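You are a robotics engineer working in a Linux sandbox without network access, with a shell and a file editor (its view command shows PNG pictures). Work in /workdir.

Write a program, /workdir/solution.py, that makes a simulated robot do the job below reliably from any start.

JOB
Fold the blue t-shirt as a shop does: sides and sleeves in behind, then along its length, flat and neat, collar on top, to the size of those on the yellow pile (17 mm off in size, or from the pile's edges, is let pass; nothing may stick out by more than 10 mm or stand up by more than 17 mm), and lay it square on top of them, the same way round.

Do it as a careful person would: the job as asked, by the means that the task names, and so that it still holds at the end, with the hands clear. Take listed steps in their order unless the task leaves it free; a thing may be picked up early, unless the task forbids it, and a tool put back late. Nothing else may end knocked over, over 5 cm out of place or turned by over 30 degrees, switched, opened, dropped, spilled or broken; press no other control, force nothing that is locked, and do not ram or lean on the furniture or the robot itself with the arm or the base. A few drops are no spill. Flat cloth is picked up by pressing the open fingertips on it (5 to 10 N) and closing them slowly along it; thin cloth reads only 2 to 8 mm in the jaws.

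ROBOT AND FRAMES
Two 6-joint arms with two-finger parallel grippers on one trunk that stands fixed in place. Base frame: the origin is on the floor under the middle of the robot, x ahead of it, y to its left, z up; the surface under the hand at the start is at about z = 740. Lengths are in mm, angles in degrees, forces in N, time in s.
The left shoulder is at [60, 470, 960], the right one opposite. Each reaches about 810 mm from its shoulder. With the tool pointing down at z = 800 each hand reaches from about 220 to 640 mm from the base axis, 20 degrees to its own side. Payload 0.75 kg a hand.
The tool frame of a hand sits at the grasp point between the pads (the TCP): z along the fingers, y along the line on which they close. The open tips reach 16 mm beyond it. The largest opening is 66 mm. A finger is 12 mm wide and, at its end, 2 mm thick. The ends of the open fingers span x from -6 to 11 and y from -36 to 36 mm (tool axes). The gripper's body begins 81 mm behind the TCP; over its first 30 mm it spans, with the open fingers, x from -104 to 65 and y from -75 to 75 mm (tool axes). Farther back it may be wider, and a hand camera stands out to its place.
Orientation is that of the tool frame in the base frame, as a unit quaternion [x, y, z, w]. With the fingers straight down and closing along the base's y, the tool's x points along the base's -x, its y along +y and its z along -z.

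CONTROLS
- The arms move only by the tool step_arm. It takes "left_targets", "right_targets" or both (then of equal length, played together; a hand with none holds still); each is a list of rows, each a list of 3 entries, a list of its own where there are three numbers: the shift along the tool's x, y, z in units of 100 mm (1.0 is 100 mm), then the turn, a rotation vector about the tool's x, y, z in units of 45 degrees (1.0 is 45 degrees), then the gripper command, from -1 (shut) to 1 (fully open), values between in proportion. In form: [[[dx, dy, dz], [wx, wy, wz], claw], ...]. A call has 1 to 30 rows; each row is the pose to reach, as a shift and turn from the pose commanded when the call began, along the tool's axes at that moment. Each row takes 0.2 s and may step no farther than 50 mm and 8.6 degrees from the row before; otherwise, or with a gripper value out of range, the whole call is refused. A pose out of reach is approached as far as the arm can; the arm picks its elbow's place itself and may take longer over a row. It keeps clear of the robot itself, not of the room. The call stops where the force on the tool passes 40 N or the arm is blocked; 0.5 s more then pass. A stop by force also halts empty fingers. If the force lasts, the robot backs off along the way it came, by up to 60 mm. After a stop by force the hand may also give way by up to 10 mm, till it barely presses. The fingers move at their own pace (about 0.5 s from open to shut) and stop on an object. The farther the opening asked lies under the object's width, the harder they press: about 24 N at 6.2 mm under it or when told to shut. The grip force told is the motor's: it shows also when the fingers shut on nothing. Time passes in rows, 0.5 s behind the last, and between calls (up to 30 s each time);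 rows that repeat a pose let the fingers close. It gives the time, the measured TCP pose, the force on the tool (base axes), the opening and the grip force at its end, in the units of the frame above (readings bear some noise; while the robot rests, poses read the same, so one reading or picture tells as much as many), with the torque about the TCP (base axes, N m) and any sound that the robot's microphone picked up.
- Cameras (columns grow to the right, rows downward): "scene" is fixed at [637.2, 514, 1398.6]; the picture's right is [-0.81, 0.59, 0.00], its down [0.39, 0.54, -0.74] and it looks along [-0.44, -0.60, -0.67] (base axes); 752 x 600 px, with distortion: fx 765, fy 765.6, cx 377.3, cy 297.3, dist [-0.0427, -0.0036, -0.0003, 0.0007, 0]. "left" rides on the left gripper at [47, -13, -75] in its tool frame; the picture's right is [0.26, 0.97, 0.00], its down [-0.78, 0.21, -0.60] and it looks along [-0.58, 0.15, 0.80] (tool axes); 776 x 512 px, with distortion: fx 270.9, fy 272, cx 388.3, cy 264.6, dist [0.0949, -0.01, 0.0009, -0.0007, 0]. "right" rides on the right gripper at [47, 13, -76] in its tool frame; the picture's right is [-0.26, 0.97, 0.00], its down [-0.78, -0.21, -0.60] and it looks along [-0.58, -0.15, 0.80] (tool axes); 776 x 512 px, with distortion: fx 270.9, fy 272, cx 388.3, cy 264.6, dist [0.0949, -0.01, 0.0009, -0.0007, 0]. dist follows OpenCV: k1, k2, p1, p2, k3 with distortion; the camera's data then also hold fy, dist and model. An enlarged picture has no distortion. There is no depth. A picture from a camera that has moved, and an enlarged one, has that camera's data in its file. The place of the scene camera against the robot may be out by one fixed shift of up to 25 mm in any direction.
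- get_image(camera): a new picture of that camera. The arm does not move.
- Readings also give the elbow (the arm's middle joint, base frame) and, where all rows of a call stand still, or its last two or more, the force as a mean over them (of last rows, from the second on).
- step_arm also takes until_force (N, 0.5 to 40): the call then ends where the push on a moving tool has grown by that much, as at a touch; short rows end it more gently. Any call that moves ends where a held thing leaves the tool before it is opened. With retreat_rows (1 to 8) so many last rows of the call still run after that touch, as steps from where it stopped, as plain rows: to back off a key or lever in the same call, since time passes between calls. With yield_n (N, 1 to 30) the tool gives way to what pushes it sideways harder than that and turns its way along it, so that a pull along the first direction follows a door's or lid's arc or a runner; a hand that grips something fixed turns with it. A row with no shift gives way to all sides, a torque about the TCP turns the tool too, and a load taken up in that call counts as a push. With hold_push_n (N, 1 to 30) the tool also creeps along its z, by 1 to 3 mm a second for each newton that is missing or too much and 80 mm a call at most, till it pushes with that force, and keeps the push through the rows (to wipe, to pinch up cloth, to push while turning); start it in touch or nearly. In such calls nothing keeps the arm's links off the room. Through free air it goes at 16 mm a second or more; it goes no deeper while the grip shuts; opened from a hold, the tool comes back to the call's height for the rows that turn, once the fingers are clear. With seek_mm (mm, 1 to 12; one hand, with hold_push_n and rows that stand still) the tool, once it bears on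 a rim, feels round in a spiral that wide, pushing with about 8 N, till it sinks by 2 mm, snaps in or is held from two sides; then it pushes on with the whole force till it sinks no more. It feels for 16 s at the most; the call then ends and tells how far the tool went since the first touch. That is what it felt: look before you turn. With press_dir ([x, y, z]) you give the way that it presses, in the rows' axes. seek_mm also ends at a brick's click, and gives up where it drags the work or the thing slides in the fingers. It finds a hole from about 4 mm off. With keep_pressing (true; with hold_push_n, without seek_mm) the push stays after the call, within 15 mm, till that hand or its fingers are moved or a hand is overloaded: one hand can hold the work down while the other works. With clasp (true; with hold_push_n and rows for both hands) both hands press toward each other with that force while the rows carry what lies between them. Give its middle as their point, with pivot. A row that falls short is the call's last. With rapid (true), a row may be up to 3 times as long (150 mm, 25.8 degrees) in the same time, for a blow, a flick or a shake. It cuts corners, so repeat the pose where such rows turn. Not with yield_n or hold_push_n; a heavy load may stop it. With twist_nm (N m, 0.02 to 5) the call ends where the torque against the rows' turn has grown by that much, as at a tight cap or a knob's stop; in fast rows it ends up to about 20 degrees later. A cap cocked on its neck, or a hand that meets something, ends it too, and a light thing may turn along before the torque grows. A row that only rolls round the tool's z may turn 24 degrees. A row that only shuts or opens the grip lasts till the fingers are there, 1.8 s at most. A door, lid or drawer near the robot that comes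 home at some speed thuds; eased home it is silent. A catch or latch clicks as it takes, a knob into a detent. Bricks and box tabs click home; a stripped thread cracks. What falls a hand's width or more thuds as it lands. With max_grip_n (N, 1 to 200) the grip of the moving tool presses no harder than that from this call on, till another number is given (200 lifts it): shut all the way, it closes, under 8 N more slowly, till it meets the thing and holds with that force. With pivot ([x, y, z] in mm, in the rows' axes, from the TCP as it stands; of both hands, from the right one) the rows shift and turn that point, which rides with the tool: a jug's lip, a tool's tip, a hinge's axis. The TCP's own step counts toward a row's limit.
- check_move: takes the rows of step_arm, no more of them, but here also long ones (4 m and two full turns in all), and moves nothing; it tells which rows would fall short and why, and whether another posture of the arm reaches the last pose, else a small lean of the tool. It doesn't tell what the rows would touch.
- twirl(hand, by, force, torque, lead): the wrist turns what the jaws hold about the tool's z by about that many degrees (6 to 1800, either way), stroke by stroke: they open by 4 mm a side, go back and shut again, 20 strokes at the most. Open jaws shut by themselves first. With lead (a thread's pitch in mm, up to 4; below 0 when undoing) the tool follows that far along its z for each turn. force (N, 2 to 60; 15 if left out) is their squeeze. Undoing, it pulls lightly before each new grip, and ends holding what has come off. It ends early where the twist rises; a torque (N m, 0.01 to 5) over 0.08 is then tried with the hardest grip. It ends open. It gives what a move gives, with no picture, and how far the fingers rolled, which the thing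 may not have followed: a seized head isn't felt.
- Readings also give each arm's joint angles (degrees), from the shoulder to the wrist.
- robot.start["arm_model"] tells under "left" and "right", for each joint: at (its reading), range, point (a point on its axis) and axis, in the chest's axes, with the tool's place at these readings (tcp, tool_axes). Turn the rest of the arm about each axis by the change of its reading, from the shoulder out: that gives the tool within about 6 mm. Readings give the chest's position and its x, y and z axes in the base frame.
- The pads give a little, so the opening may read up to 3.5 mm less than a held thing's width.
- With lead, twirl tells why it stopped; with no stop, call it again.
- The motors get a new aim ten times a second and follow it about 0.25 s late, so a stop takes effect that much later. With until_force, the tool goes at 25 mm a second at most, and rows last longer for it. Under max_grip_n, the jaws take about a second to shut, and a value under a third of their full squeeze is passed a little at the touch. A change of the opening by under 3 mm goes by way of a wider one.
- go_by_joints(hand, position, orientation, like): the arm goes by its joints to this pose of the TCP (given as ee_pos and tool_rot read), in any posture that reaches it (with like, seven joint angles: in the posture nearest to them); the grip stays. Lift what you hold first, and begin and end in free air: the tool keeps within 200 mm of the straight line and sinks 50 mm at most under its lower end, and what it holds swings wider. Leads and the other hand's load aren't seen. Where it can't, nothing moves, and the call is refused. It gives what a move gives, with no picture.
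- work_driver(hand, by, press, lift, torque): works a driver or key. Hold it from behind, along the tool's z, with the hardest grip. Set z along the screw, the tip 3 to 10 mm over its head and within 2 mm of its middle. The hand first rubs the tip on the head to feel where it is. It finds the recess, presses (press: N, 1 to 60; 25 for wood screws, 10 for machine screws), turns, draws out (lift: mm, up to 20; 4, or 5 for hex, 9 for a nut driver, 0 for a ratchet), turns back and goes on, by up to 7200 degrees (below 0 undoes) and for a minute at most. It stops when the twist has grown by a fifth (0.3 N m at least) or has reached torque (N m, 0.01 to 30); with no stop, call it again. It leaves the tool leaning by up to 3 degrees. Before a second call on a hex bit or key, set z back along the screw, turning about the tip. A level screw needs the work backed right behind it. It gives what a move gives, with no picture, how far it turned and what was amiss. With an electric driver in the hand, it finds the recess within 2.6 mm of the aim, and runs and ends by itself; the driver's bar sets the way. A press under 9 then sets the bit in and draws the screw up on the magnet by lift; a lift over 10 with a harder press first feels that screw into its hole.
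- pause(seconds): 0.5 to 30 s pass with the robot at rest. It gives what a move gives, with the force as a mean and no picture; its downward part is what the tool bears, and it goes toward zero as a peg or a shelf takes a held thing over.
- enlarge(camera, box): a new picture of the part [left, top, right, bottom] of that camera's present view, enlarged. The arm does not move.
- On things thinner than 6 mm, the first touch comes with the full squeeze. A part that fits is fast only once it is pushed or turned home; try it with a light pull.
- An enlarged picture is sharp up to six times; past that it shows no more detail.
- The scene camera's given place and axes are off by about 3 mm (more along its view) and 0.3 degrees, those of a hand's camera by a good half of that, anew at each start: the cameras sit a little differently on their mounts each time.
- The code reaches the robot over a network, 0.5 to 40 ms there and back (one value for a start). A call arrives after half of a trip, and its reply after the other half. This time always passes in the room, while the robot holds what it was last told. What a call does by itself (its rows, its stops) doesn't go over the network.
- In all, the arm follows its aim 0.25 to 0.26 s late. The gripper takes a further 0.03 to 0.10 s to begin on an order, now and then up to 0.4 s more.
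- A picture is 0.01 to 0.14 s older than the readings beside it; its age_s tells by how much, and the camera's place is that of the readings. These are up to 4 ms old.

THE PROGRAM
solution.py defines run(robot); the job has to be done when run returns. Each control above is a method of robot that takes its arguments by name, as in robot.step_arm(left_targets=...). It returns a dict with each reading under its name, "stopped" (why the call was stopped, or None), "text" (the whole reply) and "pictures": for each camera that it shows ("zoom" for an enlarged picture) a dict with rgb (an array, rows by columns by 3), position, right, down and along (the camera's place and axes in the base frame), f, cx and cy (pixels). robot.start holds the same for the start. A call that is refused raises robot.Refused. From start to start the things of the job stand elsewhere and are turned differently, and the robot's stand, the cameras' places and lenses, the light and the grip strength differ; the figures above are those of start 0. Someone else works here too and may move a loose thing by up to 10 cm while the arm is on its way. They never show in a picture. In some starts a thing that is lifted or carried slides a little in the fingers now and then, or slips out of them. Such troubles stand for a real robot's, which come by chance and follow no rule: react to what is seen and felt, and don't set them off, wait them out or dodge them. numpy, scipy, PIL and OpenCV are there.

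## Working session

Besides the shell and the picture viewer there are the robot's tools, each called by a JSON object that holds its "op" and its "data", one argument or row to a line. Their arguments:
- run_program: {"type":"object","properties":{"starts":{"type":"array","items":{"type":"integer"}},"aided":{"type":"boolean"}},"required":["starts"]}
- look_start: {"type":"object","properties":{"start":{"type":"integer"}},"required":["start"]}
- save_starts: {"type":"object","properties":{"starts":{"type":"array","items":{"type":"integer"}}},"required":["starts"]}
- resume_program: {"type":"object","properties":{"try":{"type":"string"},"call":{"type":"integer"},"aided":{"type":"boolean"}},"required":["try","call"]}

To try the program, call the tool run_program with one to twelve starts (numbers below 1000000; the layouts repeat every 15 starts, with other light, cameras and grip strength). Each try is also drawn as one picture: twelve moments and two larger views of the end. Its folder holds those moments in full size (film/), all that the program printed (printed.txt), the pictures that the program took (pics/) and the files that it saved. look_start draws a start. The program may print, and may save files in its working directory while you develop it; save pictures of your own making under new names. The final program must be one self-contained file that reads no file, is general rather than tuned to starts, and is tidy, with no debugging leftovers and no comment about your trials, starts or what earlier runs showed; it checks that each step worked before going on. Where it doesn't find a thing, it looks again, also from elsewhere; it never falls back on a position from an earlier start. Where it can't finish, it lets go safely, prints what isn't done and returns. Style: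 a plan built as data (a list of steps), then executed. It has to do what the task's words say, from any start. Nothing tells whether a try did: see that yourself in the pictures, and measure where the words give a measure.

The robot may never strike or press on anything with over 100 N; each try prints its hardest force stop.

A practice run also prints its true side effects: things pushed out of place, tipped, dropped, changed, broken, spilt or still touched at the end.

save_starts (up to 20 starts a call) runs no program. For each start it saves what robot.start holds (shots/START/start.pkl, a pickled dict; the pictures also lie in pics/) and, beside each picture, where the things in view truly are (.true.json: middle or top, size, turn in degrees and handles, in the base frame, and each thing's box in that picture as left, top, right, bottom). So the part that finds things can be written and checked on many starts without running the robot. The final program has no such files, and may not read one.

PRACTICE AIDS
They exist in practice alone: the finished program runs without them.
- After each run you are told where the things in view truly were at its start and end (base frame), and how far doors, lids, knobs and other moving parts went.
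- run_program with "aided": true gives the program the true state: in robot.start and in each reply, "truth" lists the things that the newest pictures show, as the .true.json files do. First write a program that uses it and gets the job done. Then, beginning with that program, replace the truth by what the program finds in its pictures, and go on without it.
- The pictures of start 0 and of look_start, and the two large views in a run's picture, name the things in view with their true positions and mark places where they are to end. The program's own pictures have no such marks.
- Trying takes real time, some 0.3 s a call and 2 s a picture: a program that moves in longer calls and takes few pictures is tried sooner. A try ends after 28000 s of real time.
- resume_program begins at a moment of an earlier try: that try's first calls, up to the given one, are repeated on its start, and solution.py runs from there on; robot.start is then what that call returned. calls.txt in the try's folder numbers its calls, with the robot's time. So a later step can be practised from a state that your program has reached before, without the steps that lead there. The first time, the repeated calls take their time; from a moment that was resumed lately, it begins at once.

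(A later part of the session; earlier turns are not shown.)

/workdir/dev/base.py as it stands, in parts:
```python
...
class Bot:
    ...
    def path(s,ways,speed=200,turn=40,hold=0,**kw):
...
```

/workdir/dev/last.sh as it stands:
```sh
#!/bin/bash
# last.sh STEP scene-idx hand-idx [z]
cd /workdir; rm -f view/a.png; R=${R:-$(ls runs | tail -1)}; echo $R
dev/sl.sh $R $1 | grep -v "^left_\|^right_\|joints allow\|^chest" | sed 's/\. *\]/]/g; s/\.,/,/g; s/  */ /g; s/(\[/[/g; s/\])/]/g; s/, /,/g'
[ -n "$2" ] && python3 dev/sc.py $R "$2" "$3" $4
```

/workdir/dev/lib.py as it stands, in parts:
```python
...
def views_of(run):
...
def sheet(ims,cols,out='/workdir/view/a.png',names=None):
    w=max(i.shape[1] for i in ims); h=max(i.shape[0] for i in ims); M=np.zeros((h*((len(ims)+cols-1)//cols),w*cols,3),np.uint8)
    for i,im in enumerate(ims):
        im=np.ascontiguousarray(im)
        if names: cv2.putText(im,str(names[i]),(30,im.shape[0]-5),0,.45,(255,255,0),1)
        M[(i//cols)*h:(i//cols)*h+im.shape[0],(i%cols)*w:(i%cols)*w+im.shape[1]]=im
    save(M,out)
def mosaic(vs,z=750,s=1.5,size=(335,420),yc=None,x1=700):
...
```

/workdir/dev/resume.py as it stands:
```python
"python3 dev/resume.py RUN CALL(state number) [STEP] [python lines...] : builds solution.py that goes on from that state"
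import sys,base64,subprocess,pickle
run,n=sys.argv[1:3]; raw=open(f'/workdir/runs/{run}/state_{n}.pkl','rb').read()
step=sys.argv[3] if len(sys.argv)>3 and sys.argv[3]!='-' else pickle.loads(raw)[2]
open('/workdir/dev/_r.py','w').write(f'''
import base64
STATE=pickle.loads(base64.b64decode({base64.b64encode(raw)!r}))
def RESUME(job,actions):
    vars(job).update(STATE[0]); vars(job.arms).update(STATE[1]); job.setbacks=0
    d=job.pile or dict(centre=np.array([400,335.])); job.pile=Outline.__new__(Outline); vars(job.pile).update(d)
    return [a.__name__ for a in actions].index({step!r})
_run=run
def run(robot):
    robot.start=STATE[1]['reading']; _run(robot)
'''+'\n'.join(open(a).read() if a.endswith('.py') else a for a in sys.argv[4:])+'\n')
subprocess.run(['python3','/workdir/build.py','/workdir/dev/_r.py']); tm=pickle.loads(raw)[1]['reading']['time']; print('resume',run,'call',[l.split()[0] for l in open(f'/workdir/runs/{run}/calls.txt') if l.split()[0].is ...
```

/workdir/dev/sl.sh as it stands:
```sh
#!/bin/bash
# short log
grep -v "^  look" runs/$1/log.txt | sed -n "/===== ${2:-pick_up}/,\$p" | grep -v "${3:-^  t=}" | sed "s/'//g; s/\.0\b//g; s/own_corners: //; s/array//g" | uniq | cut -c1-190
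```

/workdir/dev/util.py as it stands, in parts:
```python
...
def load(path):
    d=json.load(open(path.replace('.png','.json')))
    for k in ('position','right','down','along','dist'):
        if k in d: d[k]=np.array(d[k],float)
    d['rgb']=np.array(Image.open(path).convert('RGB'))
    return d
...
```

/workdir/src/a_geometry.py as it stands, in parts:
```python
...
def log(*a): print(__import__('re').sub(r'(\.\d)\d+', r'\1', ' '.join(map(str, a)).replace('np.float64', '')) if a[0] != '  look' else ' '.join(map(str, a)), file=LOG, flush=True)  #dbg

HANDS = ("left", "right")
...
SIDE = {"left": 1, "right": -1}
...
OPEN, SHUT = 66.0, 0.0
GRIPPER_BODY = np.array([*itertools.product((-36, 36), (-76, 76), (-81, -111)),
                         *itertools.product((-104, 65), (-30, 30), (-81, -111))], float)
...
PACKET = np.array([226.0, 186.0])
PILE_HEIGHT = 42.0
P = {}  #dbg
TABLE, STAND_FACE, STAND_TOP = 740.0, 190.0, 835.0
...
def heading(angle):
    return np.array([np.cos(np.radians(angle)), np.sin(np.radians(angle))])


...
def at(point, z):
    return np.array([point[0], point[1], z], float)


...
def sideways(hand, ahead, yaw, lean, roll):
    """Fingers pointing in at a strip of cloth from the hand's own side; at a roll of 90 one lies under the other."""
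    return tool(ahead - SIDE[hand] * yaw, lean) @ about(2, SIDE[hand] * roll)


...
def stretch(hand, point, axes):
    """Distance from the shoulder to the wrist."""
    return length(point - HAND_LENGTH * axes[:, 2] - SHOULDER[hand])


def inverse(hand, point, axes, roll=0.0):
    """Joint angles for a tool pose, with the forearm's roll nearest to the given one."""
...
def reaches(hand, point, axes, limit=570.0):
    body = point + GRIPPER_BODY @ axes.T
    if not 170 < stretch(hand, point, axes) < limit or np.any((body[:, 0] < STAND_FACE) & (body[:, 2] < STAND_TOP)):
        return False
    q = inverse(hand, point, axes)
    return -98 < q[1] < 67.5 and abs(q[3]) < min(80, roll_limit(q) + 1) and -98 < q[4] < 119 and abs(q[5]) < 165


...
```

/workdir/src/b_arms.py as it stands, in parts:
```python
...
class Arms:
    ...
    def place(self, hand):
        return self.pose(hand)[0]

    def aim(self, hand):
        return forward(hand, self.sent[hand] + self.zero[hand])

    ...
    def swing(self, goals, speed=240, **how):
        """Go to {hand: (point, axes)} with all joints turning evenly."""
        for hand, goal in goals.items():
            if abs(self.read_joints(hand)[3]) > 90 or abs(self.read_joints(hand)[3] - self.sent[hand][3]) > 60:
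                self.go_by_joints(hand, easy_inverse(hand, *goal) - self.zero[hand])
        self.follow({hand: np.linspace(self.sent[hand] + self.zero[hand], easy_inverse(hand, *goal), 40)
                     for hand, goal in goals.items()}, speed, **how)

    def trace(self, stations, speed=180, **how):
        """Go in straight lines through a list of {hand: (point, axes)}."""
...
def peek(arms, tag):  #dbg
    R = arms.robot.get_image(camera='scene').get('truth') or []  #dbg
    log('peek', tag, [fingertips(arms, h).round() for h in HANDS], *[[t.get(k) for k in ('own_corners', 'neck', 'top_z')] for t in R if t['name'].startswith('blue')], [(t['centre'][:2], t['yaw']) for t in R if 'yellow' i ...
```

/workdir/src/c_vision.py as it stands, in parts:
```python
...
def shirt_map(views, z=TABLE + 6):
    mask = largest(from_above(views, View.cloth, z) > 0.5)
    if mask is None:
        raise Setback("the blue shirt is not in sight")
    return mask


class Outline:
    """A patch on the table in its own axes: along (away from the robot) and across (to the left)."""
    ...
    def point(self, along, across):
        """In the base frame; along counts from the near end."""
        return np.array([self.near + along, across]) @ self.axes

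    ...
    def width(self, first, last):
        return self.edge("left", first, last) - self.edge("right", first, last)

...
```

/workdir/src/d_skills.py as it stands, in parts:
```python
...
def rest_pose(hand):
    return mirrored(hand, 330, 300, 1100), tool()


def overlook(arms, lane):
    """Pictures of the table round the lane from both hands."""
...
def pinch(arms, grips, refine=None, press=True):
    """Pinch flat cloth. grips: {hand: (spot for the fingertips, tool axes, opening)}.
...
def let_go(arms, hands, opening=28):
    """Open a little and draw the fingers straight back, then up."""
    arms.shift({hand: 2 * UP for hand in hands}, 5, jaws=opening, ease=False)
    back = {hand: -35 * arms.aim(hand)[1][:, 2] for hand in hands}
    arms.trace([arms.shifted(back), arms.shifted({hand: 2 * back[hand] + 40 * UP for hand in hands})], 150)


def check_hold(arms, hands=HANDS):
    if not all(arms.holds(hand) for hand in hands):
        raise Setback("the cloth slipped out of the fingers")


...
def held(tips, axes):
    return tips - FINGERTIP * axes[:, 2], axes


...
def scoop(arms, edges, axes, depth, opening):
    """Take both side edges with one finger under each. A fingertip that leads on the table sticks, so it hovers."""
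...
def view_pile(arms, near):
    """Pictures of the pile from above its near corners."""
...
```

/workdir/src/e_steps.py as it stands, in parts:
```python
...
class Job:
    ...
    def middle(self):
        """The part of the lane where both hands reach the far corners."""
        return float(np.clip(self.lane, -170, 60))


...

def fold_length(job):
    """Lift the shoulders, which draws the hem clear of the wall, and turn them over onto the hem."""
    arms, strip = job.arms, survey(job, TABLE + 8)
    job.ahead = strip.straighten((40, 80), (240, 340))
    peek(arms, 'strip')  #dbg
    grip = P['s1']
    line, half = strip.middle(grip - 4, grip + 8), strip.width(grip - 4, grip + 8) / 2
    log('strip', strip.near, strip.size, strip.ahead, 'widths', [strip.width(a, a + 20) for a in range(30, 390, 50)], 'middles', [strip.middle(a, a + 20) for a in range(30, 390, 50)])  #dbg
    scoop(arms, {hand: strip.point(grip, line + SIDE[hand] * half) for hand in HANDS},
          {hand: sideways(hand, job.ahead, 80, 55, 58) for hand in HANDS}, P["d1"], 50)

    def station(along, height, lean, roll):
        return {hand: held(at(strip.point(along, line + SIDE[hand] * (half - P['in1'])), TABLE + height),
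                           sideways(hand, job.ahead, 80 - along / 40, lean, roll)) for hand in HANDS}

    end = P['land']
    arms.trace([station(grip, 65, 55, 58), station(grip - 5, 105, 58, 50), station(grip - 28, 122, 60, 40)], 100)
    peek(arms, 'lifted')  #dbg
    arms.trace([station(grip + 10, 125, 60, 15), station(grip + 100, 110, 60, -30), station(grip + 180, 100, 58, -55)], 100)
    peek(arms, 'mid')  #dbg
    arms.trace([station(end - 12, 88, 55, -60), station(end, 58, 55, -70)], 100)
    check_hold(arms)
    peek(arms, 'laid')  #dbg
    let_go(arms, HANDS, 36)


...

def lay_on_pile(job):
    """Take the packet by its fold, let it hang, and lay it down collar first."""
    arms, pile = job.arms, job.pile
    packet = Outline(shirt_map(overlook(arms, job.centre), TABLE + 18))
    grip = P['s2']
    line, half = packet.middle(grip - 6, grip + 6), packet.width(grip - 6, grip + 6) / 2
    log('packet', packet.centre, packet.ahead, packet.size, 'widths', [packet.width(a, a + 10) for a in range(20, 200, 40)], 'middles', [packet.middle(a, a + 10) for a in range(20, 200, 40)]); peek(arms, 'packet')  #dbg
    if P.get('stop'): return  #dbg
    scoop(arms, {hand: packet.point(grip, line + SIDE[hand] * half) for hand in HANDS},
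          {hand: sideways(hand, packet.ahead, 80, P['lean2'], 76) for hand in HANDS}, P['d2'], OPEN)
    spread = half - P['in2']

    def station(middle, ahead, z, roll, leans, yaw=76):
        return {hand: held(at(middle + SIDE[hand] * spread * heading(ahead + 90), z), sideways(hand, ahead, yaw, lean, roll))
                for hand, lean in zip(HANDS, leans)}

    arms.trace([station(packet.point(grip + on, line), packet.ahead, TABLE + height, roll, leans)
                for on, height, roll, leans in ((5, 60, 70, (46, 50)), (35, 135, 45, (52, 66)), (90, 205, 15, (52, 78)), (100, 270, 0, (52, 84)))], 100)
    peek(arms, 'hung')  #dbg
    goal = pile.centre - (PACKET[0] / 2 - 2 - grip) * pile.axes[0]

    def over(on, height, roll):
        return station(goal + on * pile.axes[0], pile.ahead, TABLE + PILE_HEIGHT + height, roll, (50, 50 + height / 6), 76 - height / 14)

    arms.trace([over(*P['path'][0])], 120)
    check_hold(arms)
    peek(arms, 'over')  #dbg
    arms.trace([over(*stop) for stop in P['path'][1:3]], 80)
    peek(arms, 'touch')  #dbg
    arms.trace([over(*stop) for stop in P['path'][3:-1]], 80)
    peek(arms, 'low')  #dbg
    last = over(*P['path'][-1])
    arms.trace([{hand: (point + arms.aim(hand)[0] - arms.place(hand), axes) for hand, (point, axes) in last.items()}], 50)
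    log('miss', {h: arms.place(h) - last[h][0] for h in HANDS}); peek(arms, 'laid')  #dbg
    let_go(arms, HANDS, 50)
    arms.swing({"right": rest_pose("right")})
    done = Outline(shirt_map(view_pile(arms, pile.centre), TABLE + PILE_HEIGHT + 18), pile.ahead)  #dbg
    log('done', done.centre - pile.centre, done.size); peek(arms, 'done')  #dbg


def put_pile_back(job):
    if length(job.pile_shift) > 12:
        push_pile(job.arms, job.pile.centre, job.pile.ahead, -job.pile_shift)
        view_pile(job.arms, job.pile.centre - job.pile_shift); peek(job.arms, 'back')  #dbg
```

{"op": "resume_program", "data": {
  "try": "063_start7",
  "call": 209,
  "aided": true
}}

```text
start 7: the program ran to its end; ended at 369 s after 12 calls; force stops 0; side effects: tee pile was pushed out of place; picture: runs/066_start7/film.png
truly, at the start (base frame, mm): blue t-shirt middle [423.0, 50.0, 768.0], its own corners (two of the hem, then the upper outer ends) [[493.0, 16.0, 742.0], [396.0, 16.0, 741.0], [459.0, 129.0, 741.0], [460.0, 83.0, 777.0]], the middle of its top edge [447.0, 87.0, 769.0], 22% lying open; folded yellow t-shirt middle [399.0, 338.0, 771.0], turned -90.0 degrees; folded yellow t-shirt middle [409.0, 341.0, 750.0], turned -93.0 degrees; red tape gun middle [539.0, -306.0, 769.0], turned 10.0 degrees
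truly, at the end (base frame, mm): blue t-shirt middle [505.0, -17.0, 759.0], its own corners (two of the hem, then the upper outer ends) [[579.0, -17.0, 758.0], [608.0, 46.0, 742.0], [484.0, 57.0, 784.0], [471.0, -91.0, 755.0]], the middle of its top edge [598.0, 1.0, 762.0], 26% lying open; folded yellow t-shirt middle [400.0, 266.0, 771.0], turned -91.0 degrees; folded yellow t-shirt middle [410.0, 267.0, 750.0], turned -93.0 degrees; red tape gun middle [537.0, -315.0, 769.0], turned 12.0 degrees; brown carton left top flap middle [435.0, -455.0, 749.0], turned to 0.0 degrees (shut 90.0, open 0.0); brown carton left wall middle [345.0, -455.0, 749.0], turned to 2.0 degrees (shut 90.0, open 0.0); brown carton front top flap middle [439.0, -490.0, 742.0], turned to 0.0 degrees (shut 90.0, open 0.0); brown carton left bottom flap middle [255.0, -455.0, 749.0], turned to 0.0 degrees (shut 90.0, open 0.0); brown carton middle [345.0, -490.0, 742.0], turned -90.0 degrees; brown carton front bottom flap middle [251.0, -490.0, 742.0], turned to 0.0 degrees (shut 90.0, open 0.0)
truly, parts that move: brown carton left top flap turns from 90 (shut) to 0 (open) degrees: 0 at the start, 0 to 0 on the way, 0 at the end; brown carton left bottom flap turns from 90 (shut) to 0 (open) degrees: 0 at the start, 0 to 0 on the way, 0 at the end; brown carton left wall turns from 90 (shut) to 0 (open) degrees: 2 at the start, 2 to 2 on the way, 2 at the end; brown carton front bottom flap turns from 90 (shut) to 0 (open) degrees: 0 at the start, 0 to 0 on the way, 0 at the end; brown carton front top flap turns from 90 (shut) to 0 (open) degrees: 0 at the start, 0 to 0 on the way, 0 at the end; door lever turns from 0 (shut) to 40 (open) degrees: -0 at the start, -0 to -0 on the way,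 -0 at the end; light switch rocker turns from -7 (shut) to 7 (open) degrees: 7 at the start, 7 to 7 on the way, 7 at the end
lay the packet on the pile: a move was cut short
```

```bash
cd /workdir; dev/last.sh lay_on_pile "[0,1,2,3,4,5,6,7]" "[[-2,-1]]" 805 | grep -v truth
```

```text
066_start7
===== lay_on_pile call 1 t 352.6
packet [511.2 -23.6] -0.6 [212.4 200.9] widths [196,194,190.1,188.1,182] middles [-16.7,-15.2,-16.7,-19.3,-25.8]
peek packet [[ 298,136,1152],[ 297,-199,1156]] [[[579,-17,758],[608,46,742],[484,57,784],[471,-91,755]],[598,1,762],798] [[400,266],-91)]
STOP time: 367.3
left hand out of reach,approached as far as the arm can: row 6 (row 6: joint 6 at its end (1 is at the shoulder); short by 8 mm and 1 degrees)
SETBACK a move was cut short
```

View /workdir/view/a.png

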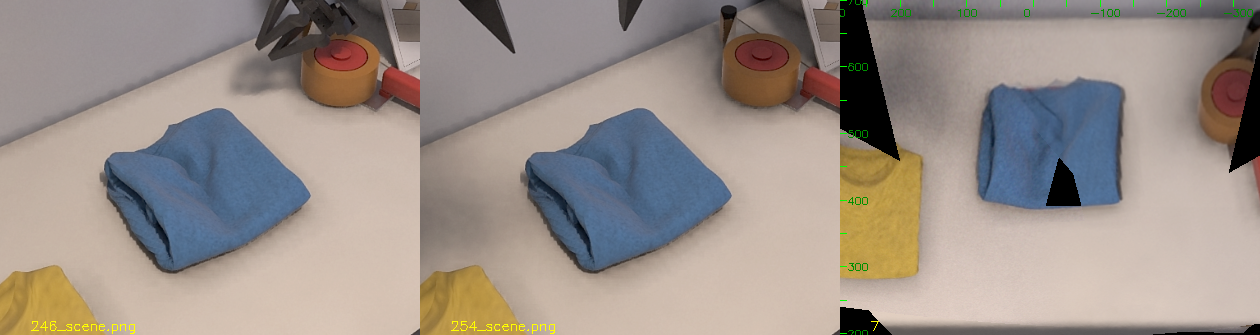

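```bash
cd /workdir; tail -12 runs/066_start7/log.txt | cut -c1-200 | grep -v "^  look\|truth"; cat > dev/chk.py <<'E'
import sys; sys.path.insert(0,'/workdir/dev')
from lib import *
def show(h,x,y,z,yaw,lean,roll):
    p,a=held(np.array([x,y,z]),sideways(h,0,yaw,lean,roll)); b=p+GRIPPER_BODY@a.T
    print(h[0],x,y,z,'yaw',yaw,'lean',lean,'roll',roll,inverse(h,p,a).round(),round(stretch(h,p,a)),reaches(h,p,a,600),b[:,2].min().round())
if __name__=='__main__':
  for yaw,lean in ((80,42),(65,42),(55,42),(65,55),(55,55),(65,30)):
    for z in (765,865): show('left',435,70,z,yaw,lean,76); show('right',435,-110,z,yaw,lean,76)
  for yaw in (76,60):
    show('left',470,50,875,yaw,52,45); show('left',530,50,1010,yaw,52,0);show('left',530,50,1010,yaw,80,0); show('left',490,330,1017,yaw,50,0); show('left',490,330,1017,yaw,80,0); show('left',400,330,920,yaw,50,35); show('left',320,330,812,yaw,50,78)
    show('right',470,-90,875,yaw,66,45); show('right',530,-90,1010,yaw,84,0); show('right',490,190,1017,yaw,89,0); show('right',400,190,920,yaw,72,35); show('right',320,190,812,yaw,55,78)
E
python3 dev/chk.py
```

```text
right_tool_rot: [0.8, -0.4, -0.0, -0.3]
right_ft_force: [-2.2, -3.1, 2.6]
right_ft_torque: [0.0, 0.0, 0.1]
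right_width: 64.8
right_grip_force: 0.1
right_joint angles: [30.1, 35.1, 0.0, 105.5, 76.7, 30.3, -164.3]
right_elbow: [251.0, -359.1, 1170.8]
left joints allow a turn about the tool's z of: [0.0, -350.0]
right joints allow a turn about the tool's z of: [340.0, -10.0]
chest position: [-0.1, 0.0, 959.7]
chest axes: [[1.0, 0.0, 0.0], [0.0, 1.0, 0.0], [0.0, 0.0, 1.0]]
SETBACK a move was cut short
l 435 70 765 yaw 80 lean 42 roll 76 [ -36.   40.   99.  -75.   28. -175.] 436 False 782.0
r 435 -110 765 yaw 80 lean 42 roll 76 [ 32.  37. 105.  79.  31. 167.] 414 False 782.0
l 435 70 865 yaw 80 lean 42 roll 76 [-36.  27.  98. -55.  34. 161.] 440 True 882.0
r 435 -110 865 yaw 80 lean 42 roll 76 [  32.   24.  104.   58.   36. -168.] 417 False 882.0
l 435 70 765 yaw 65 lean 42 roll 76 [-41.  37. 105.  85. -16.  10.] 415 False 782.0
r 435 -110 765 yaw 65 lean 42 roll 76 [ 36.  35. 111. -79. -19. -20.] 390 False 782.0
l 435 70 865 yaw 65 lean 42 roll 76 [-41.  24. 104. -52.  20. 145.] 419 False 882.0
r 435 -110 865 yaw 65 lean 42 roll 76 [  36.   20.  110.   60.   22. -157.] 394 False 882.0
l 435 70 765 yaw 55 lean 42 roll 76 [-44.  36. 107.  58.  -9.  27.] 407 False 782.0
r 435 -110 765 yaw 55 lean 42 roll 76 [ 40.  34. 113. -53. -13. -36.] 381 False 782.0
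l 435 70 865 yaw 55 lean 42 roll 76 [-44.  23. 106. -37.  12. 121.] 411 False 882.0
r 435 -110 865 yaw 55 lean 42 roll 76 [  40.   19.  112.   54.   13. -141.] 385 False 882.0
l 435 70 765 yaw 65 lean 55 roll 76 [-39.  40. 111.  45. -31.  51.] 391 True 753.0
r 435 -110 765 yaw 65 lean 55 roll 76 [ 34.  38. 117. -48. -35. -53.] 368 True 753.0
l 435 70 865 yaw 65 lean 55 roll 76 [-39.  25. 112.  68. -23.  25.] 385 False 853.0
r 435 -110 865 yaw 65 lean 55 roll 76 [ 34.  22. 118. -69. -27. -28.] 362 True 853.0
l 435 70 765 yaw 55 lean 55 roll 76 [-43.  39. 113.  21. -29.  64.] 381 True 753.0
r 435 -110 765 yaw 55 lean 55 roll 76 [ 38.  37. 119. -26. -33. -64.] 355 True 753.0
l 435 70 865 yaw 55 lean 55 roll 76 [-43.  23. 115.  39. -16.  45.] 375 False 853.0
r 435 -110 865 yaw 55 lean 55 roll 76 [ 38.  20. 121. -44. -20. -44.] 349 True 853.0
l 435 70 765 yaw 65 lean 30 roll 76 [-43.  38.  96. -32.  21. 126.] 447 True 808.0
r 435 -110 765 yaw 65 lean 30 roll 76 [  39.   34.  103.   41.   20. -139.] 421 True 808.0
l 435 70 865 yaw 65 lean 30 roll 76 [-43.  26.  94. -20.  34. 113.] 456 True 908.0
r 435 -110 865 yaw 65 lean 30 roll 76 [  39.   22.  101.   25.   32. -121.] 431 True 908.0
l 470 50 875 yaw 76 lean 52 roll 45 [-35.  31.  95. -74.  33. 145.] 451 True 872.0
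l 530 50 1010 yaw 76 lean 52 roll 0 [-31.  30.  69. -47.  50.  66.] 531 True 1018.0
l 530 50 1010 yaw 76 lean 80 roll 0 [-27.  31.  87.  79. -49. -62.] 478 True 963.0
l 490 330 1017 yaw 76 lean 50 roll 0 [  3.   9.  99. -53.  70.  97.] 437 True 1030.0
l 490 330 1017 yaw 76 lean 80 roll 0 [ 10.  16. 110. -84.  81. 125.] 396 False 970.0
l 400 330 920 yaw 76 lean 50 roll 35 [  4.   3. 128. -62.  58. 155.] 316 True 926.0
l 320 330 812 yaw 76 lean 50 roll 78 [   5.   14.  148.  -84.   50. -125.] 221 False 812.0
r 470 -90 875 yaw 76 lean 66 roll 45 [ 28.  31. 107. -76. -45.   0.] 409 True 842.0
r 530 -90 1010 yaw 76 lean 84 roll 0 [ 22.  29.  93. -74. -56.  55.] 458 True 955.0
r 490 190 1017 yaw 76 lean 89 roll 0 [ 50.  60.  37. -78. -27.  77.] 591 True 954.0
r 400 190 920 yaw 76 lean 72 roll 35 [ 58.  50.  63. -76. -18.  35.] 545 False 880.0
r 320 190 812 yaw 76 lean 55 roll 78 [  66.   54.   67.   61.    9. -144.] 535 False 801.0
l 470 50 875 yaw 60 lean 52 roll 45 [-40.  28. 102. -89.  16. 146.] 427 False 872.0
l 530 50 1010 yaw 60 lean 52 roll 0 [-35.  25.  78. -36.  34.  47.] 506 True 1018.0
l 530 50 1010 yaw 60 lean 80 roll 0 [-33.  25.  98.  54. -33. -44.] 442 True 963.0
l 490 330 1017 yaw 60 lean 50 roll 0 [  1.   1. 109. -55.  55.  88.] 399 True 1030.0
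l 490 330 1017 yaw 60 lean 80 roll 0 [  8.   8. 123.  83. -67. -50.] 340 False 970.0
l 400 330 920 yaw 60 lean 50 roll 35 [  1.  -4. 137. -72.  45. 150.] 276 True 926.0
l 320 330 812 yaw 60 lean 50 roll 78 [  1.  11. 157.  71. -45.  63.] 178 True 812.0
r 470 -90 875 yaw 60 lean 66 roll 45 [ 34.  27. 115. -45. -34. -16.] 375 True 842.0
r 530 -90 1010 yaw 60 lean 84 roll 0 [ 28.  23. 104. -51. -42.  39.] 418 True 955.0
r 490 190 1017 yaw 60 lean 89 roll 0 [ 56.  55.  48. -21. -12.  20.] 576 True 954.0
r 400 190 920 yaw 60 lean 72 roll 35 [ 64.  49.  66.  28.  -8. -62.] 538 False 880.0
r 320 190 812 yaw 60 lean 55 roll 78 [ 71.  54.  67. -63.  10.  -9.] 536 False 801.0
```

```bash
cd /workdir; python3 - <<'E'
s=open('src/e_steps.py').read()
a=s.index("    scoop(arms, {hand: packet.point(grip"); b=s.index("    arms.trace([over(*P['path'][0])], 120)")
s=s[:a]+'''
    def fingers(hand, ahead, lean, roll):
        return sideways(hand, ahead, 62, lean, roll - 180 * (hand == "left"))

    scoop(arms, {hand: packet.point(grip, line + SIDE[hand] * half) for hand in HANDS},
          {hand: fingers(hand, packet.ahead, P['lean2'], 90) for hand in HANDS}, P['d2'], OPEN)
    spread = half - P['in2']

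    def station(middle, ahead, z, roll, leans):
        return {hand: held(at(middle + SIDE[hand] * spread * heading(ahead + 90), z), fingers(hand, ahead, lean, roll))
                for hand, lean in zip(HANDS, leans)}

    arms.trace([station(packet.point(grip + on, line), packet.ahead, TABLE + height, roll, leans)
                for on, height, roll, leans in ((18, 60, 80, (32, 32)), (45, 135, 50, (38, 38)), (95, 205, 25, (45, 45)), (100, 280, 12, (50, 55)))], 100)
    peek(arms, 'hung')  #dbg
    goal = pile.centre - (PACKET[0] / 2 - 2 - grip - 12) * pile.axes[0]

    def over(on, height, roll):
        return station(goal + on * pile.axes[0], pile.ahead, TABLE + PILE_HEIGHT + height, roll, (35 + height / 15, 50 + height / 6))

'''+s[b:]
open('src/e_steps.py','w').write(s)
E
cat > dev/p.py <<'E'
P.update(lay=[(212,385),(300,350),(450,225),(580,95),(655,8)])
P.update(dx=-15, fold=dict(left=98,right=100), end=dict(left=30,right=16), s1=36, d1=12, in1=7, land=358, s2=18, d2=8, in2=26, lean2=30)
P.update(path=[(175,235,12),(175,200,12),(150,175,20),(80,135,40),(15,70,65),(0,26,85)])
STOP_AT=('put_pile_back',)
E
python3 dev/resume.py 063_start7 41 - dev/p.py
```

```text
resume 063_start7 call ['207', '208', '209'] lay_on_pile
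```

{"op": "resume_program", "data": {
  "try": "063_start7",
  "call": 209,
  "aided": true
}}

```text
start 7: the program ran to its end; ended at 414 s after 38 calls; force stops 0; side effects: tee pile was pushed out of place; picture: runs/067_start7/film.png
truly, at the start (base frame, mm): blue t-shirt middle [423.0, 50.0, 768.0], its own corners (two of the hem, then the upper outer ends) [[493.0, 16.0, 742.0], [396.0, 16.0, 741.0], [459.0, 129.0, 741.0], [460.0, 83.0, 777.0]], the middle of its top edge [447.0, 87.0, 769.0], 22% lying open; folded yellow t-shirt middle [399.0, 338.0, 771.0], turned -90.0 degrees; folded yellow t-shirt middle [409.0, 341.0, 750.0], turned -93.0 degrees; red tape gun middle [539.0, -306.0, 769.0], turned 10.0 degrees
truly, at the end (base frame, mm): blue t-shirt middle [369.0, 278.0, 797.0], its own corners (two of the hem, then the upper outer ends) [[468.0, 264.0, 800.0], [432.0, 358.0, 761.0], [337.0, 370.0, 813.0], [352.0, 194.0, 797.0]], the middle of its top edge [472.0, 286.0, 800.0], 28% lying open; folded yellow t-shirt middle [400.0, 266.0, 771.0], turned -90.0 degrees; brown carton left wall middle [345.0, -455.0, 749.0], turned to 2.0 degrees (shut 90.0, open 0.0); brown carton left bottom flap middle [255.0, -455.0, 749.0], turned to 0.0 degrees (shut 90.0, open 0.0); brown carton left top flap middle [435.0, -455.0, 749.0], turned to 0.0 degrees (shut 90.0, open 0.0); red tape gun middle [537.0, -315.0, 769.0], turned 12.0 degrees; folded yellow t-shirt middle [410.0, 267.0, 750.0], turned -93.0 degrees; brown carton middle [345.0, -490.0, 742.0], turned -90.0 degrees; brown carton front bottom flap middle [251.0, -490.0, 742.0], turned to 0.0 degrees (shut 90.0, open 0.0); brown carton front top flap middle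 [439.0, -490.0, 742.0], turned to 0.0 degrees (shut 90.0, open 0.0)
truly, parts that move: brown carton left top flap turns from 90 (shut) to 0 (open) degrees: 0 at the start, 0 to 0 on the way, 0 at the end; brown carton front top flap turns from 90 (shut) to 0 (open) degrees: 0 at the start, 0 to 0 on the way, 0 at the end; brown carton left wall turns from 90 (shut) to 0 (open) degrees: 2 at the start, 2 to 2 on the way, 2 at the end; brown carton left bottom flap turns from 90 (shut) to 0 (open) degrees: 0 at the start, 0 to 0 on the way, 0 at the end; light switch rocker turns from -7 (shut) to 7 (open) degrees: 7 at the start, 7 to 7 on the way, 7 at the end; brown carton front bottom flap turns from 90 (shut) to 0 (open) degrees: 0 at the start, 0 to 0 on the way, 0 at the end
```

```bash
cd /workdir; dev/last.sh lay_on_pile "[1,2,3,4,5,6,7]" "[[-2,-1]]" 805 | grep -v truth
```

```text
067_start7
===== lay_on_pile call 1 t 352.6
packet [511.1 -23.3] -1.3 [213.4 199.8] widths [194.1,194.1,190.1,188.1,181.9] middles [-12.9,-9.9,-10.9,-13.1,-19.1]
peek packet [[ 298,135,1149],[ 297,-199,1156]] [[[579,-17,758],[608,46,742],[484,57,784],[471,-91,755]],[598,1,762],798] [[400,266],-91)]
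scoop {left: ([ 5.7,-2.4,0.9],(4.2),1.6),right: ([ 4.8,-0.2,1.5],(0.8),3.9)}
peek scooped [[444,44,758],[440,-94,759]] [[[579,-17,758],[608,46,742],[483,56,783],[471,-91,755]],[598,1,761],797] [[400,266],-91)]
widths [7.8,7.5]
peek hung [[516,38,989],[514,-92,993]] [[[523,-40,816],[473,74,814],[510,70,960],[511,-91,954]],[547,-12,838],1024] [[400,266],-91)]
peek over [[ 488,328,1006],[484,197,995]] [[[500,282,831],[445,361,828],[481,359,974],[493,206,956]],[511,293,846],1039] [[400,266],-91)]
peek touch [[462,333,947],[458,199,925]] [[[485,268,783],[431,371,777],[457,365,918],[461,205,882]],[498,306,787],980] [[400,266],-91)]
peek low [[328,335,850],[326,195,838]] [[[472,264,801],[432,358,761],[353,367,836],[359,193,808]],[476,289,800],880] [[400,266],-91)]
miss {left: [-0.7,0.4,1.7],right: [-0.6,-1.5,1.8]}
peek laid [[314,337,810],[314,194,809]] [[[469,266,810],[432,358,761],[339,365,815],[352,193,797]],[470,283,805],840] [[400,266],-91)]
done [-16. 7] [222. 224]
peek done [[ 327,308,1119],[ 333,-298,1077]] [[[468,264,800],[432,358,761],[337,370,813],[352,194,797]],[472,286,800],831] [[400,266],-90)]
===== put_pile_back call 39 t 414
```

View /workdir/view/a.png

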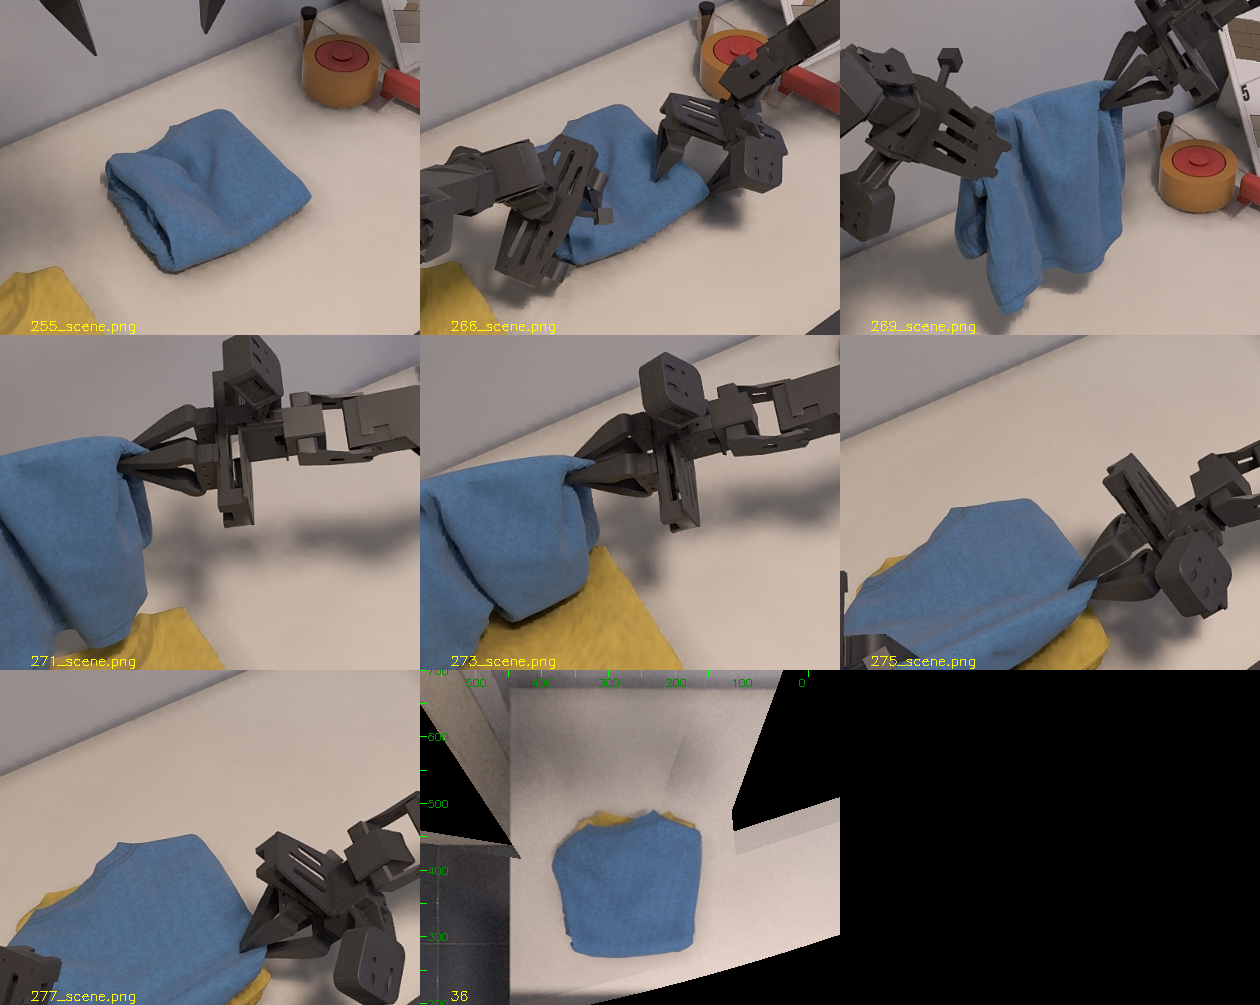

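```bash
cd /workdir; cp -r src old/src_Xfold; python3 - <<'E'
s=open('src/e_steps.py').read()
y=open('old/src_Y/e_steps.py').read()
s=s[:s.index('def fold_length(')]+y[y.index('def fold_length('):y.index('def lay_on_pile(')]+'''def lay_on_pile(job):
    """Take the packet by its fold, let it hang, and lay it down the other way up, collar first."""
    arms, pile = job.arms, job.pile
    packet = Outline(shirt_map(overlook(arms, job.centre), TABLE + 18))
    grip = packet.size[0] - P['s2']
    line, half = packet.middle(grip - 30, grip - 10), packet.width(grip - 30, grip - 10) / 2 - P['in2']
    log('packet', packet.centre, packet.ahead, packet.size, 'widths', [packet.width(a, a + 10) for a in range(20, 200, 40)], 'middles', [packet.middle(a, a + 10) for a in range(20, 200, 40)]); peek(arms, 'packet')  #dbg
    if P.get('stop'): return  #dbg
    pinch(arms, {hand: (at(packet.point(grip, line + SIDE[hand] * half), TABLE + 6),
                        sideways(hand, packet.ahead, 58, 26, -P['tilt']), OPEN) for hand in HANDS})
    log('widths', [arms.reading[h + '_width'] for h in HANDS]); peek(arms, 'pinched')  #dbg
    check_hold(arms)
    spread = half + P['out2']

    def station(middle, ahead, z, leans):
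        return {hand: held(at(middle + SIDE[hand] * spread * heading(ahead + 90), z), sideways(hand, ahead, 58, lean, 0))
                for hand, lean in zip(HANDS, leans)}

    arms.trace([station(packet.point(grip - back, line), packet.ahead, TABLE + height, (lean, lean))
                for back, height, lean in ((5, 60, 28), (35, 135, 32), (80, 205, 36), (90, 290, 42))], 100)
    peek(arms, 'hung')  #dbg
    goal = pile.centre - (PACKET[0] / 2 - P['back']) * pile.axes[0]

    def over(on, height):
        return station(goal + on * pile.axes[0], pile.ahead, TABLE + PILE_HEIGHT + height, (35 + height / 15, 46 + height / 5.5))

    arms.trace([over(*P['path'][0])], 120)
    check_hold(arms)
    peek(arms, 'over')  #dbg
    arms.trace([over(*stop) for stop in P['path'][1:3]], 80)
    peek(arms, 'touch')  #dbg
    arms.trace([over(*stop) for stop in P['path'][3:-1]], 80)
    peek(arms, 'low')  #dbg
    last = over(*P['path'][-1])
    arms.trace([{hand: (point + arms.aim(hand)[0] - arms.place(hand), axes) for hand, (point, axes) in last.items()}], 50)
    log('miss', {h: arms.place(h) - last[h][0] for h in HANDS}); peek(arms, 'laid')  #dbg
    let_go(arms, HANDS, 50)
    arms.swing({"right": rest_pose("right")})
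    done = Outline(shirt_map(view_pile(arms, pile.centre), TABLE + PILE_HEIGHT + 18), pile.ahead)  #dbg
    log('done', done.centre - pile.centre, done.size); peek(arms, 'done')  #dbg


'''+s[s.index('def put_pile_back'):]
open('src/e_steps.py','w').write(s)
E
cat > dev/p.py <<'E'
P.update(lay=[(212,385),(300,350),(450,225),(580,95),(655,8)])
P.update(dx=-15, fold=dict(left=98,right=100), end=dict(left=30,right=16), in0=16, out=2, short=46, s2=14, in2=22, tilt=25, out2=6, back=26)
P.update(path=[(180,240),(180,205),(155,175),(85,135),(15,70),(0,28)])
STOP_AT=('put_pile_back',)
E
python3 - <<'E'
import sys; sys.path.insert(0,'/workdir/dev')
from chk import *
for h,y in (('left',60),('right',-85)):
    show(h,430,y,750,58,26,-25); a=sideways(h,0,58,26,-25); print(a[:,1].round(2), a[:,2].round(2))
E
python3 dev/resume.py 065_start7 37 - dev/p.py
```

```text
l 430 60 750 yaw 58 lean 26 roll -25 [-46.  41.  93. -14.  22.  -1.] 460 True 806.0
[ 0.6  0.8 -0.2] [ 0.2 -0.4 -0.9]
r 430 -85 750 yaw 58 lean 26 roll -25 [44. 38. 98. 19. 20. -6.] 442 True 806.0
[-0.6  0.8  0.2] [ 0.2  0.4 -0.9]
resume 065_start7 call ['203', '204', '205'] lay_on_pile
```

{"op": "resume_program", "data": {
  "try": "065_start7",
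  "call": 205,
  "aided": true
}}

```text
start 7: the program ran to its end; ended at 402 s after 33 calls; force stops 0; side effects: tee pile was pushed out of place; picture: runs/068_start7/film.png
truly, at the start (base frame, mm): blue t-shirt middle [423.0, 50.0, 768.0], its own corners (two of the hem, then the upper outer ends) [[493.0, 16.0, 742.0], [396.0, 16.0, 741.0], [459.0, 129.0, 741.0], [460.0, 83.0, 777.0]], the middle of its top edge [447.0, 87.0, 769.0], 22% lying open; folded yellow t-shirt middle [399.0, 338.0, 771.0], turned -90.0 degrees; folded yellow t-shirt middle [409.0, 341.0, 750.0], turned -93.0 degrees; red tape gun middle [539.0, -306.0, 769.0], turned 10.0 degrees
truly, at the end (base frame, mm): blue t-shirt middle [349.0, 258.0, 790.0], its own corners (two of the hem, then the upper outer ends) [[446.0, 180.0, 802.0], [430.0, 363.0, 744.0], [381.0, 304.0, 786.0], [396.0, 239.0, 787.0]], the middle of its top edge [455.0, 259.0, 788.0], 30% lying open; folded yellow t-shirt middle [404.0, 259.0, 771.0], turned -90.0 degrees; brown carton left wall middle [345.0, -455.0, 749.0], turned to 2.0 degrees (shut 90.0, open 0.0); brown carton left bottom flap middle [255.0, -455.0, 749.0], turned to 0.0 degrees (shut 90.0, open 0.0); folded yellow t-shirt middle [414.0, 261.0, 750.0], turned -92.0 degrees; brown carton left top flap middle [435.0, -455.0, 749.0], turned to 0.0 degrees (shut 90.0, open 0.0); red tape gun middle [539.0, -306.0, 769.0], turned 10.0 degrees; brown carton middle [345.0, -490.0, 742.0], turned -90.0 degrees; brown carton front bottom flap middle [251.0, -490.0, 742.0], turned to 0.0 degrees (shut 90.0, open 0.0); brown carton front top flap middle [439.0, -490.0, 742.0], turned to 0.0 degrees (shut 90.0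, open 0.0)
truly, parts that move: brown carton left top flap turns from 90 (shut) to 0 (open) degrees: 0 at the start, 0 to 0 on the way, 0 at the end; brown carton front top flap turns from 90 (shut) to 0 (open) degrees: 0 at the start, 0 to 0 on the way, 0 at the end; brown carton left wall turns from 90 (shut) to 0 (open) degrees: 2 at the start, 2 to 2 on the way, 2 at the end; brown carton left bottom flap turns from 90 (shut) to 0 (open) degrees: 0 at the start, 0 to 0 on the way, 0 at the end; brown carton front bottom flap turns from 90 (shut) to 0 (open) degrees: 0 at the start, 0 to 0 on the way, 0 at the end; door lever turns from 0 (shut) to 40 (open) degrees: -0 at the start, -0 to -0 on the way, -0 at the end; light switch rocker turns from -7 (shut) to 7 (open) degrees: 7 at the start, 7 to 7 on the way, 7 at the end
```

```bash
cd /workdir; dev/last.sh lay_on_pile "[1,2,3,4,5,6,7]" "[[-2,-1]]" 805 | grep -v truth
```

```text
068_start7
===== lay_on_pile call 1 t 350.8
packet [334. -10] 0 [218. 214] widths [166,210,204,198,190] middles [1,-8.9,-11.9,-14.9,-18.9]
peek packet [[ 296,134,1148],[ 296,-200,1155]] [[[237,-61,754],[228,70,746],[367,64,753],[337,-51,759]],[254,-6,742],785] [[404,259],-90)]
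pinch miss {left: [0.3,2.5,0.9],right: [-0.8,-3. ,5.6]}
widths [7.7,7.5]
peek pinched [[427,50,747],[430,-87,752]] [[[247,-65,755],[238,77,750],[374,67,752],[351,-48,759]],[262,-7,742],787] [[404,259],-90)]
peek hung [[ 331,54,1011],[ 332,-93,1013]] [[[297,-121,835],[278,101,832],[308,65,944],[303,-54,916]],[329,-13,838],1033] [[404,259],-90)]
peek over [[ 484,324,1011],[ 485,179,1002]] [[[482,181,804],[434,388,828],[468,335,934],[488,242,887]],[526,271,831],1031] [[404,259],-90)]
peek touch [[461,327,947],[460,182,931]] [[[468,186,783],[422,379,766],[442,317,836],[452,252,817]],[501,281,784],967] [[404,259],-90)]
peek low [[324,326,851],[319,177,836]] [[[449,183,800],[428,362,742],[384,309,787],[399,243,787]],[462,264,789],871] [[404,259],-90)]
miss {left: [ 0.9,-2.3,1.5],right: [-2.4,1.1,11.5]}
peek laid [[312,329,812],[310,175,821]] [[[443,179,804],[431,362,744],[381,306,787],[396,240,786]],[455,258,793],837] [[404,259],-90)]
done [-42.9 5.9] [201.9 226]
peek done [[ 329,296,1115],[ 332,-299,1077]] [[[446,180,802],[430,363,744],[381,304,786],[396,239,787]],[455,259,788],820] [[404,259],-90)]
===== put_pile_back call 34 t 402.3
```

View /workdir/view/a.png

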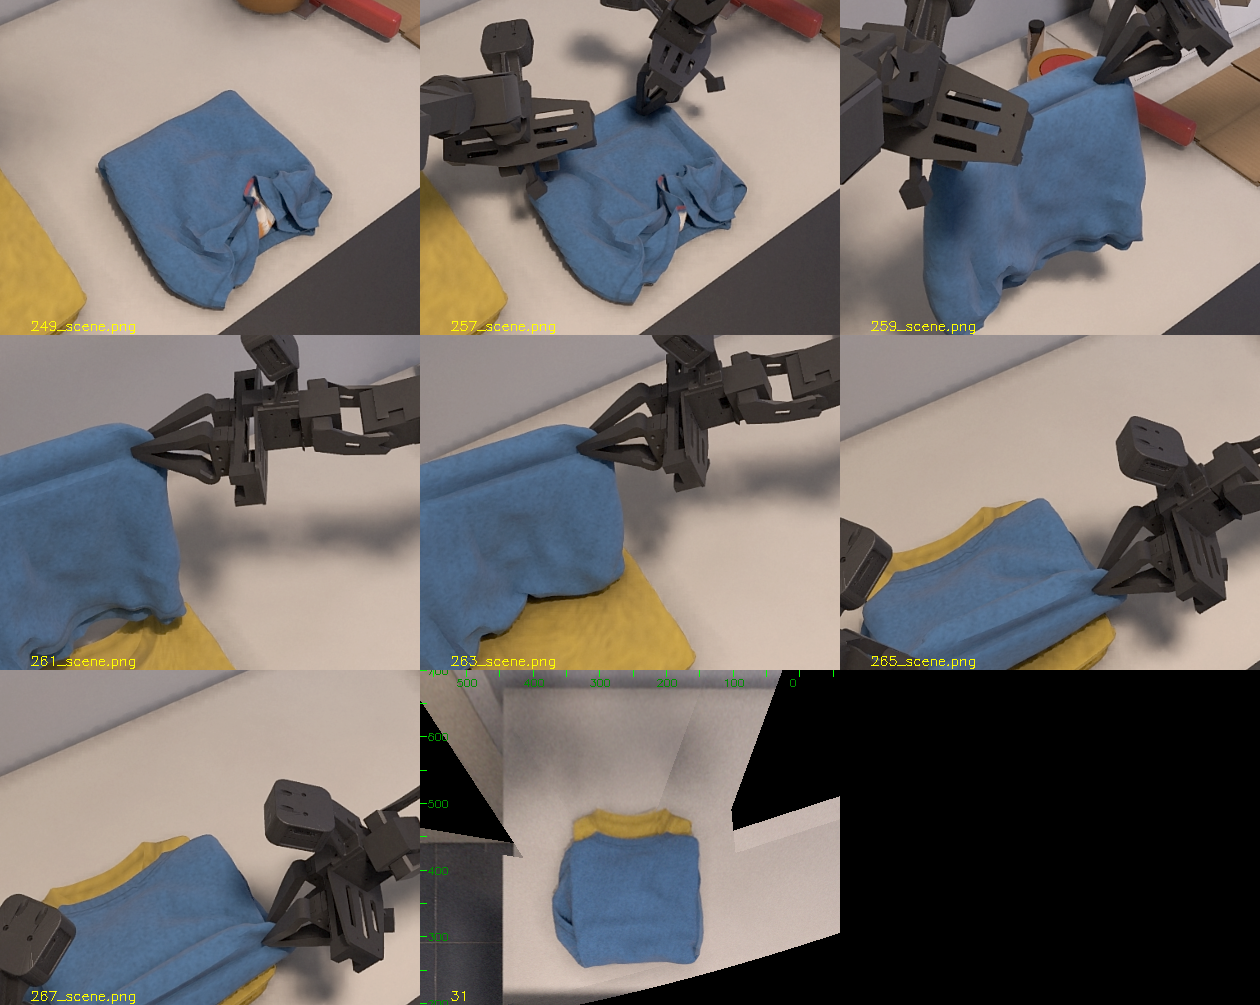

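```bash
cd /workdir; grep -v "^  t=\|^  look\|truth" runs/061_start7/log.txt | sed -n 1,24p | sed "s/'//g; s/\.0\b//g; s/array//g; s/  */ /g; s/, /,/g" | cut -c1-200; python3 - <<'E'
import sys; sys.path.insert(0,'dev')
from lib import *
V=views_of('runs/061_start7')
print([(v.hand[0],v.n) for v in V][:22])
ims=[mosaic(V[i:i+4],750,s=1.15,size=(420,420),x1=700,yc=-10) for i in (0,4,8,12,16)]
fs=sorted(glob.glob('runs/061_start7/pics/*scene.png'))
for f in fs[-16:]: print(f[-14:],end=' ')
im=load('runs/065_start7/pics/'+[os.path.basename(f) for f in sorted(glob.glob('runs/065_start7/pics/*scene.png')) if f.endswith('208_scene.png')][0])['rgb']
ims.append(cv2.resize(im[230:440,190:400],(420,420),interpolation=cv2.INTER_CUBIC))
sheet([np.uint8(255*(i/255.)**.7) for i in ims],3)
E
```

```text
===== fold_left_sleeve call 1 t 201.9
sleeve left 226.51225477843062 -2.8660514716340786 4.329411678018005 187.38031312371615
pinch miss {left: ([ 2.4,-0.9,5.9])}
peek over [([366.,8.,765.]),([ 293.,-201.,1157.])] [[[659,-173,742],[607,128,752],[359,65,755],[342,-195,741]],[247,4,742],797] [([399,338],-90)]
===== fold_right_sleeve call 16 t 223.1
sleeve right 230.00723964960895 -2.8660514716340786 4.5003468143261784 -187.5318917780046
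pinch miss {right: ([0.8,0.6,9.5])}
peek over [([ 294.,135.,1152.]),([368.,-32.,764.])] [[[608,-162,744],[607,127,752],[354,55,752],[347,-78,767]],[246,-13,742],793] [([399,338],-90)]
===== fold_left_corner call 31 t 243.6
corner left -1.3724664445648356 -14.918525407017022 [600.1 111.7 740. ] 60.878043356878045 widths [196.0635294295471,188.13767981025086,174.92584340341102,166.14399127446632,185.09063692925722,207.228
pinch miss {left: ([-2.3,-0.4,3.3])}
peek over [([630.,2.,772.]),([ 294.,-201.,1154.])] [[[611,-170,742],[626,3,780],[371,62,755],[336,-49,765]],[253,-4,742],795] [([399,338],-90)]
===== fold_right_corner call 47 t 266
corner right -0.9393130645170203 -13.046652981556214 [ 616.2 -160.2 740. ] -73.48902994422487 widths [188.05670335257156,187.0732311042401,180.13974525193652,179.99220490998687,177.94329355668526,175.
pinch miss {right: ([ 0.1,-0.7,7. ])}
peek over [([ 295.,135.,1153.]),([633.,-46.,759.])] [[[636,-40,754],[611,24,777],[370,63,753],[341,-51,765]],[253,-5,742],793] [([399,338],-90)]
===== fold_length call 62 t 288.4
peek strip [([ 296.,137.,1149.]),([ 294.,-201.,1157.])] [[[609,-26,767],[611,20,777],[370,63,753],[340,-51,765]],[253,-4,742],793] []
strip 237.48956947245048 [421.5 192.3] -1.743249184415859 widths [187.15681899851762,189.12547261865893,183.4324569661871,185.15774463438316,184.1277867083228,178.10014287192624,161.13843152077646,130
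scoop {left: np.float64(781.013872928527),right: np.float64(784.7697724773578)} {left: ([ 0. ,-9.8,7.8]),right: ([-0.8,8.5,11.2])}
peek scooped [([292.,56.,766.]),([286.,-93.,770.])] [[[609,-26,767],[611,20,777],[370,63,753],[341,-50,765]],[253,-5,742],793] [([399,338],-90)]
widths [3.6,2.7]
peek lifted [([273.,70.,897.]),([ 269.,-106.,901.])] [[[540,-12,760],[540,23,776],[329,58,831],[321,-39,833]],[234,-2,879],912] [([399,338],-90)]
peek laid [([588.,58.,784.]),([ 583.,-114.,786.])] [[[545,-14,759],[558,31,765],[458,94,759],[462,-124,741]],[607,-12,744],791] [([399,338],-90)]
[('l', 3), ('r', 4), ('l', 6), ('r', 7), ('l', 18), ('r', 19), ('l', 21), ('r', 22), ('l', 33), ('r', 34), ('l', 36), ('r', 37), ('l', 49), ('r', 50), ('l', 52), ('r', 53), ('l', 64), ('r', 65), ('l', 67), ('r', 68), ('l', 87), ('l', 89)]
/163_scene.png /180_scene.png /196_scene.png /205_scene.png /213_scene.png /216_scene.png /218_scene.png /226_scene.png /236_scene.png /246_scene.png /254_scene.png /265_scene.png /269_scene.png /272_scene.png /280_scene.png /290_scene.png Traceback (most recent call last):
  File "<stdin>", line 8, in <module>
IndexError: list index out of range
```

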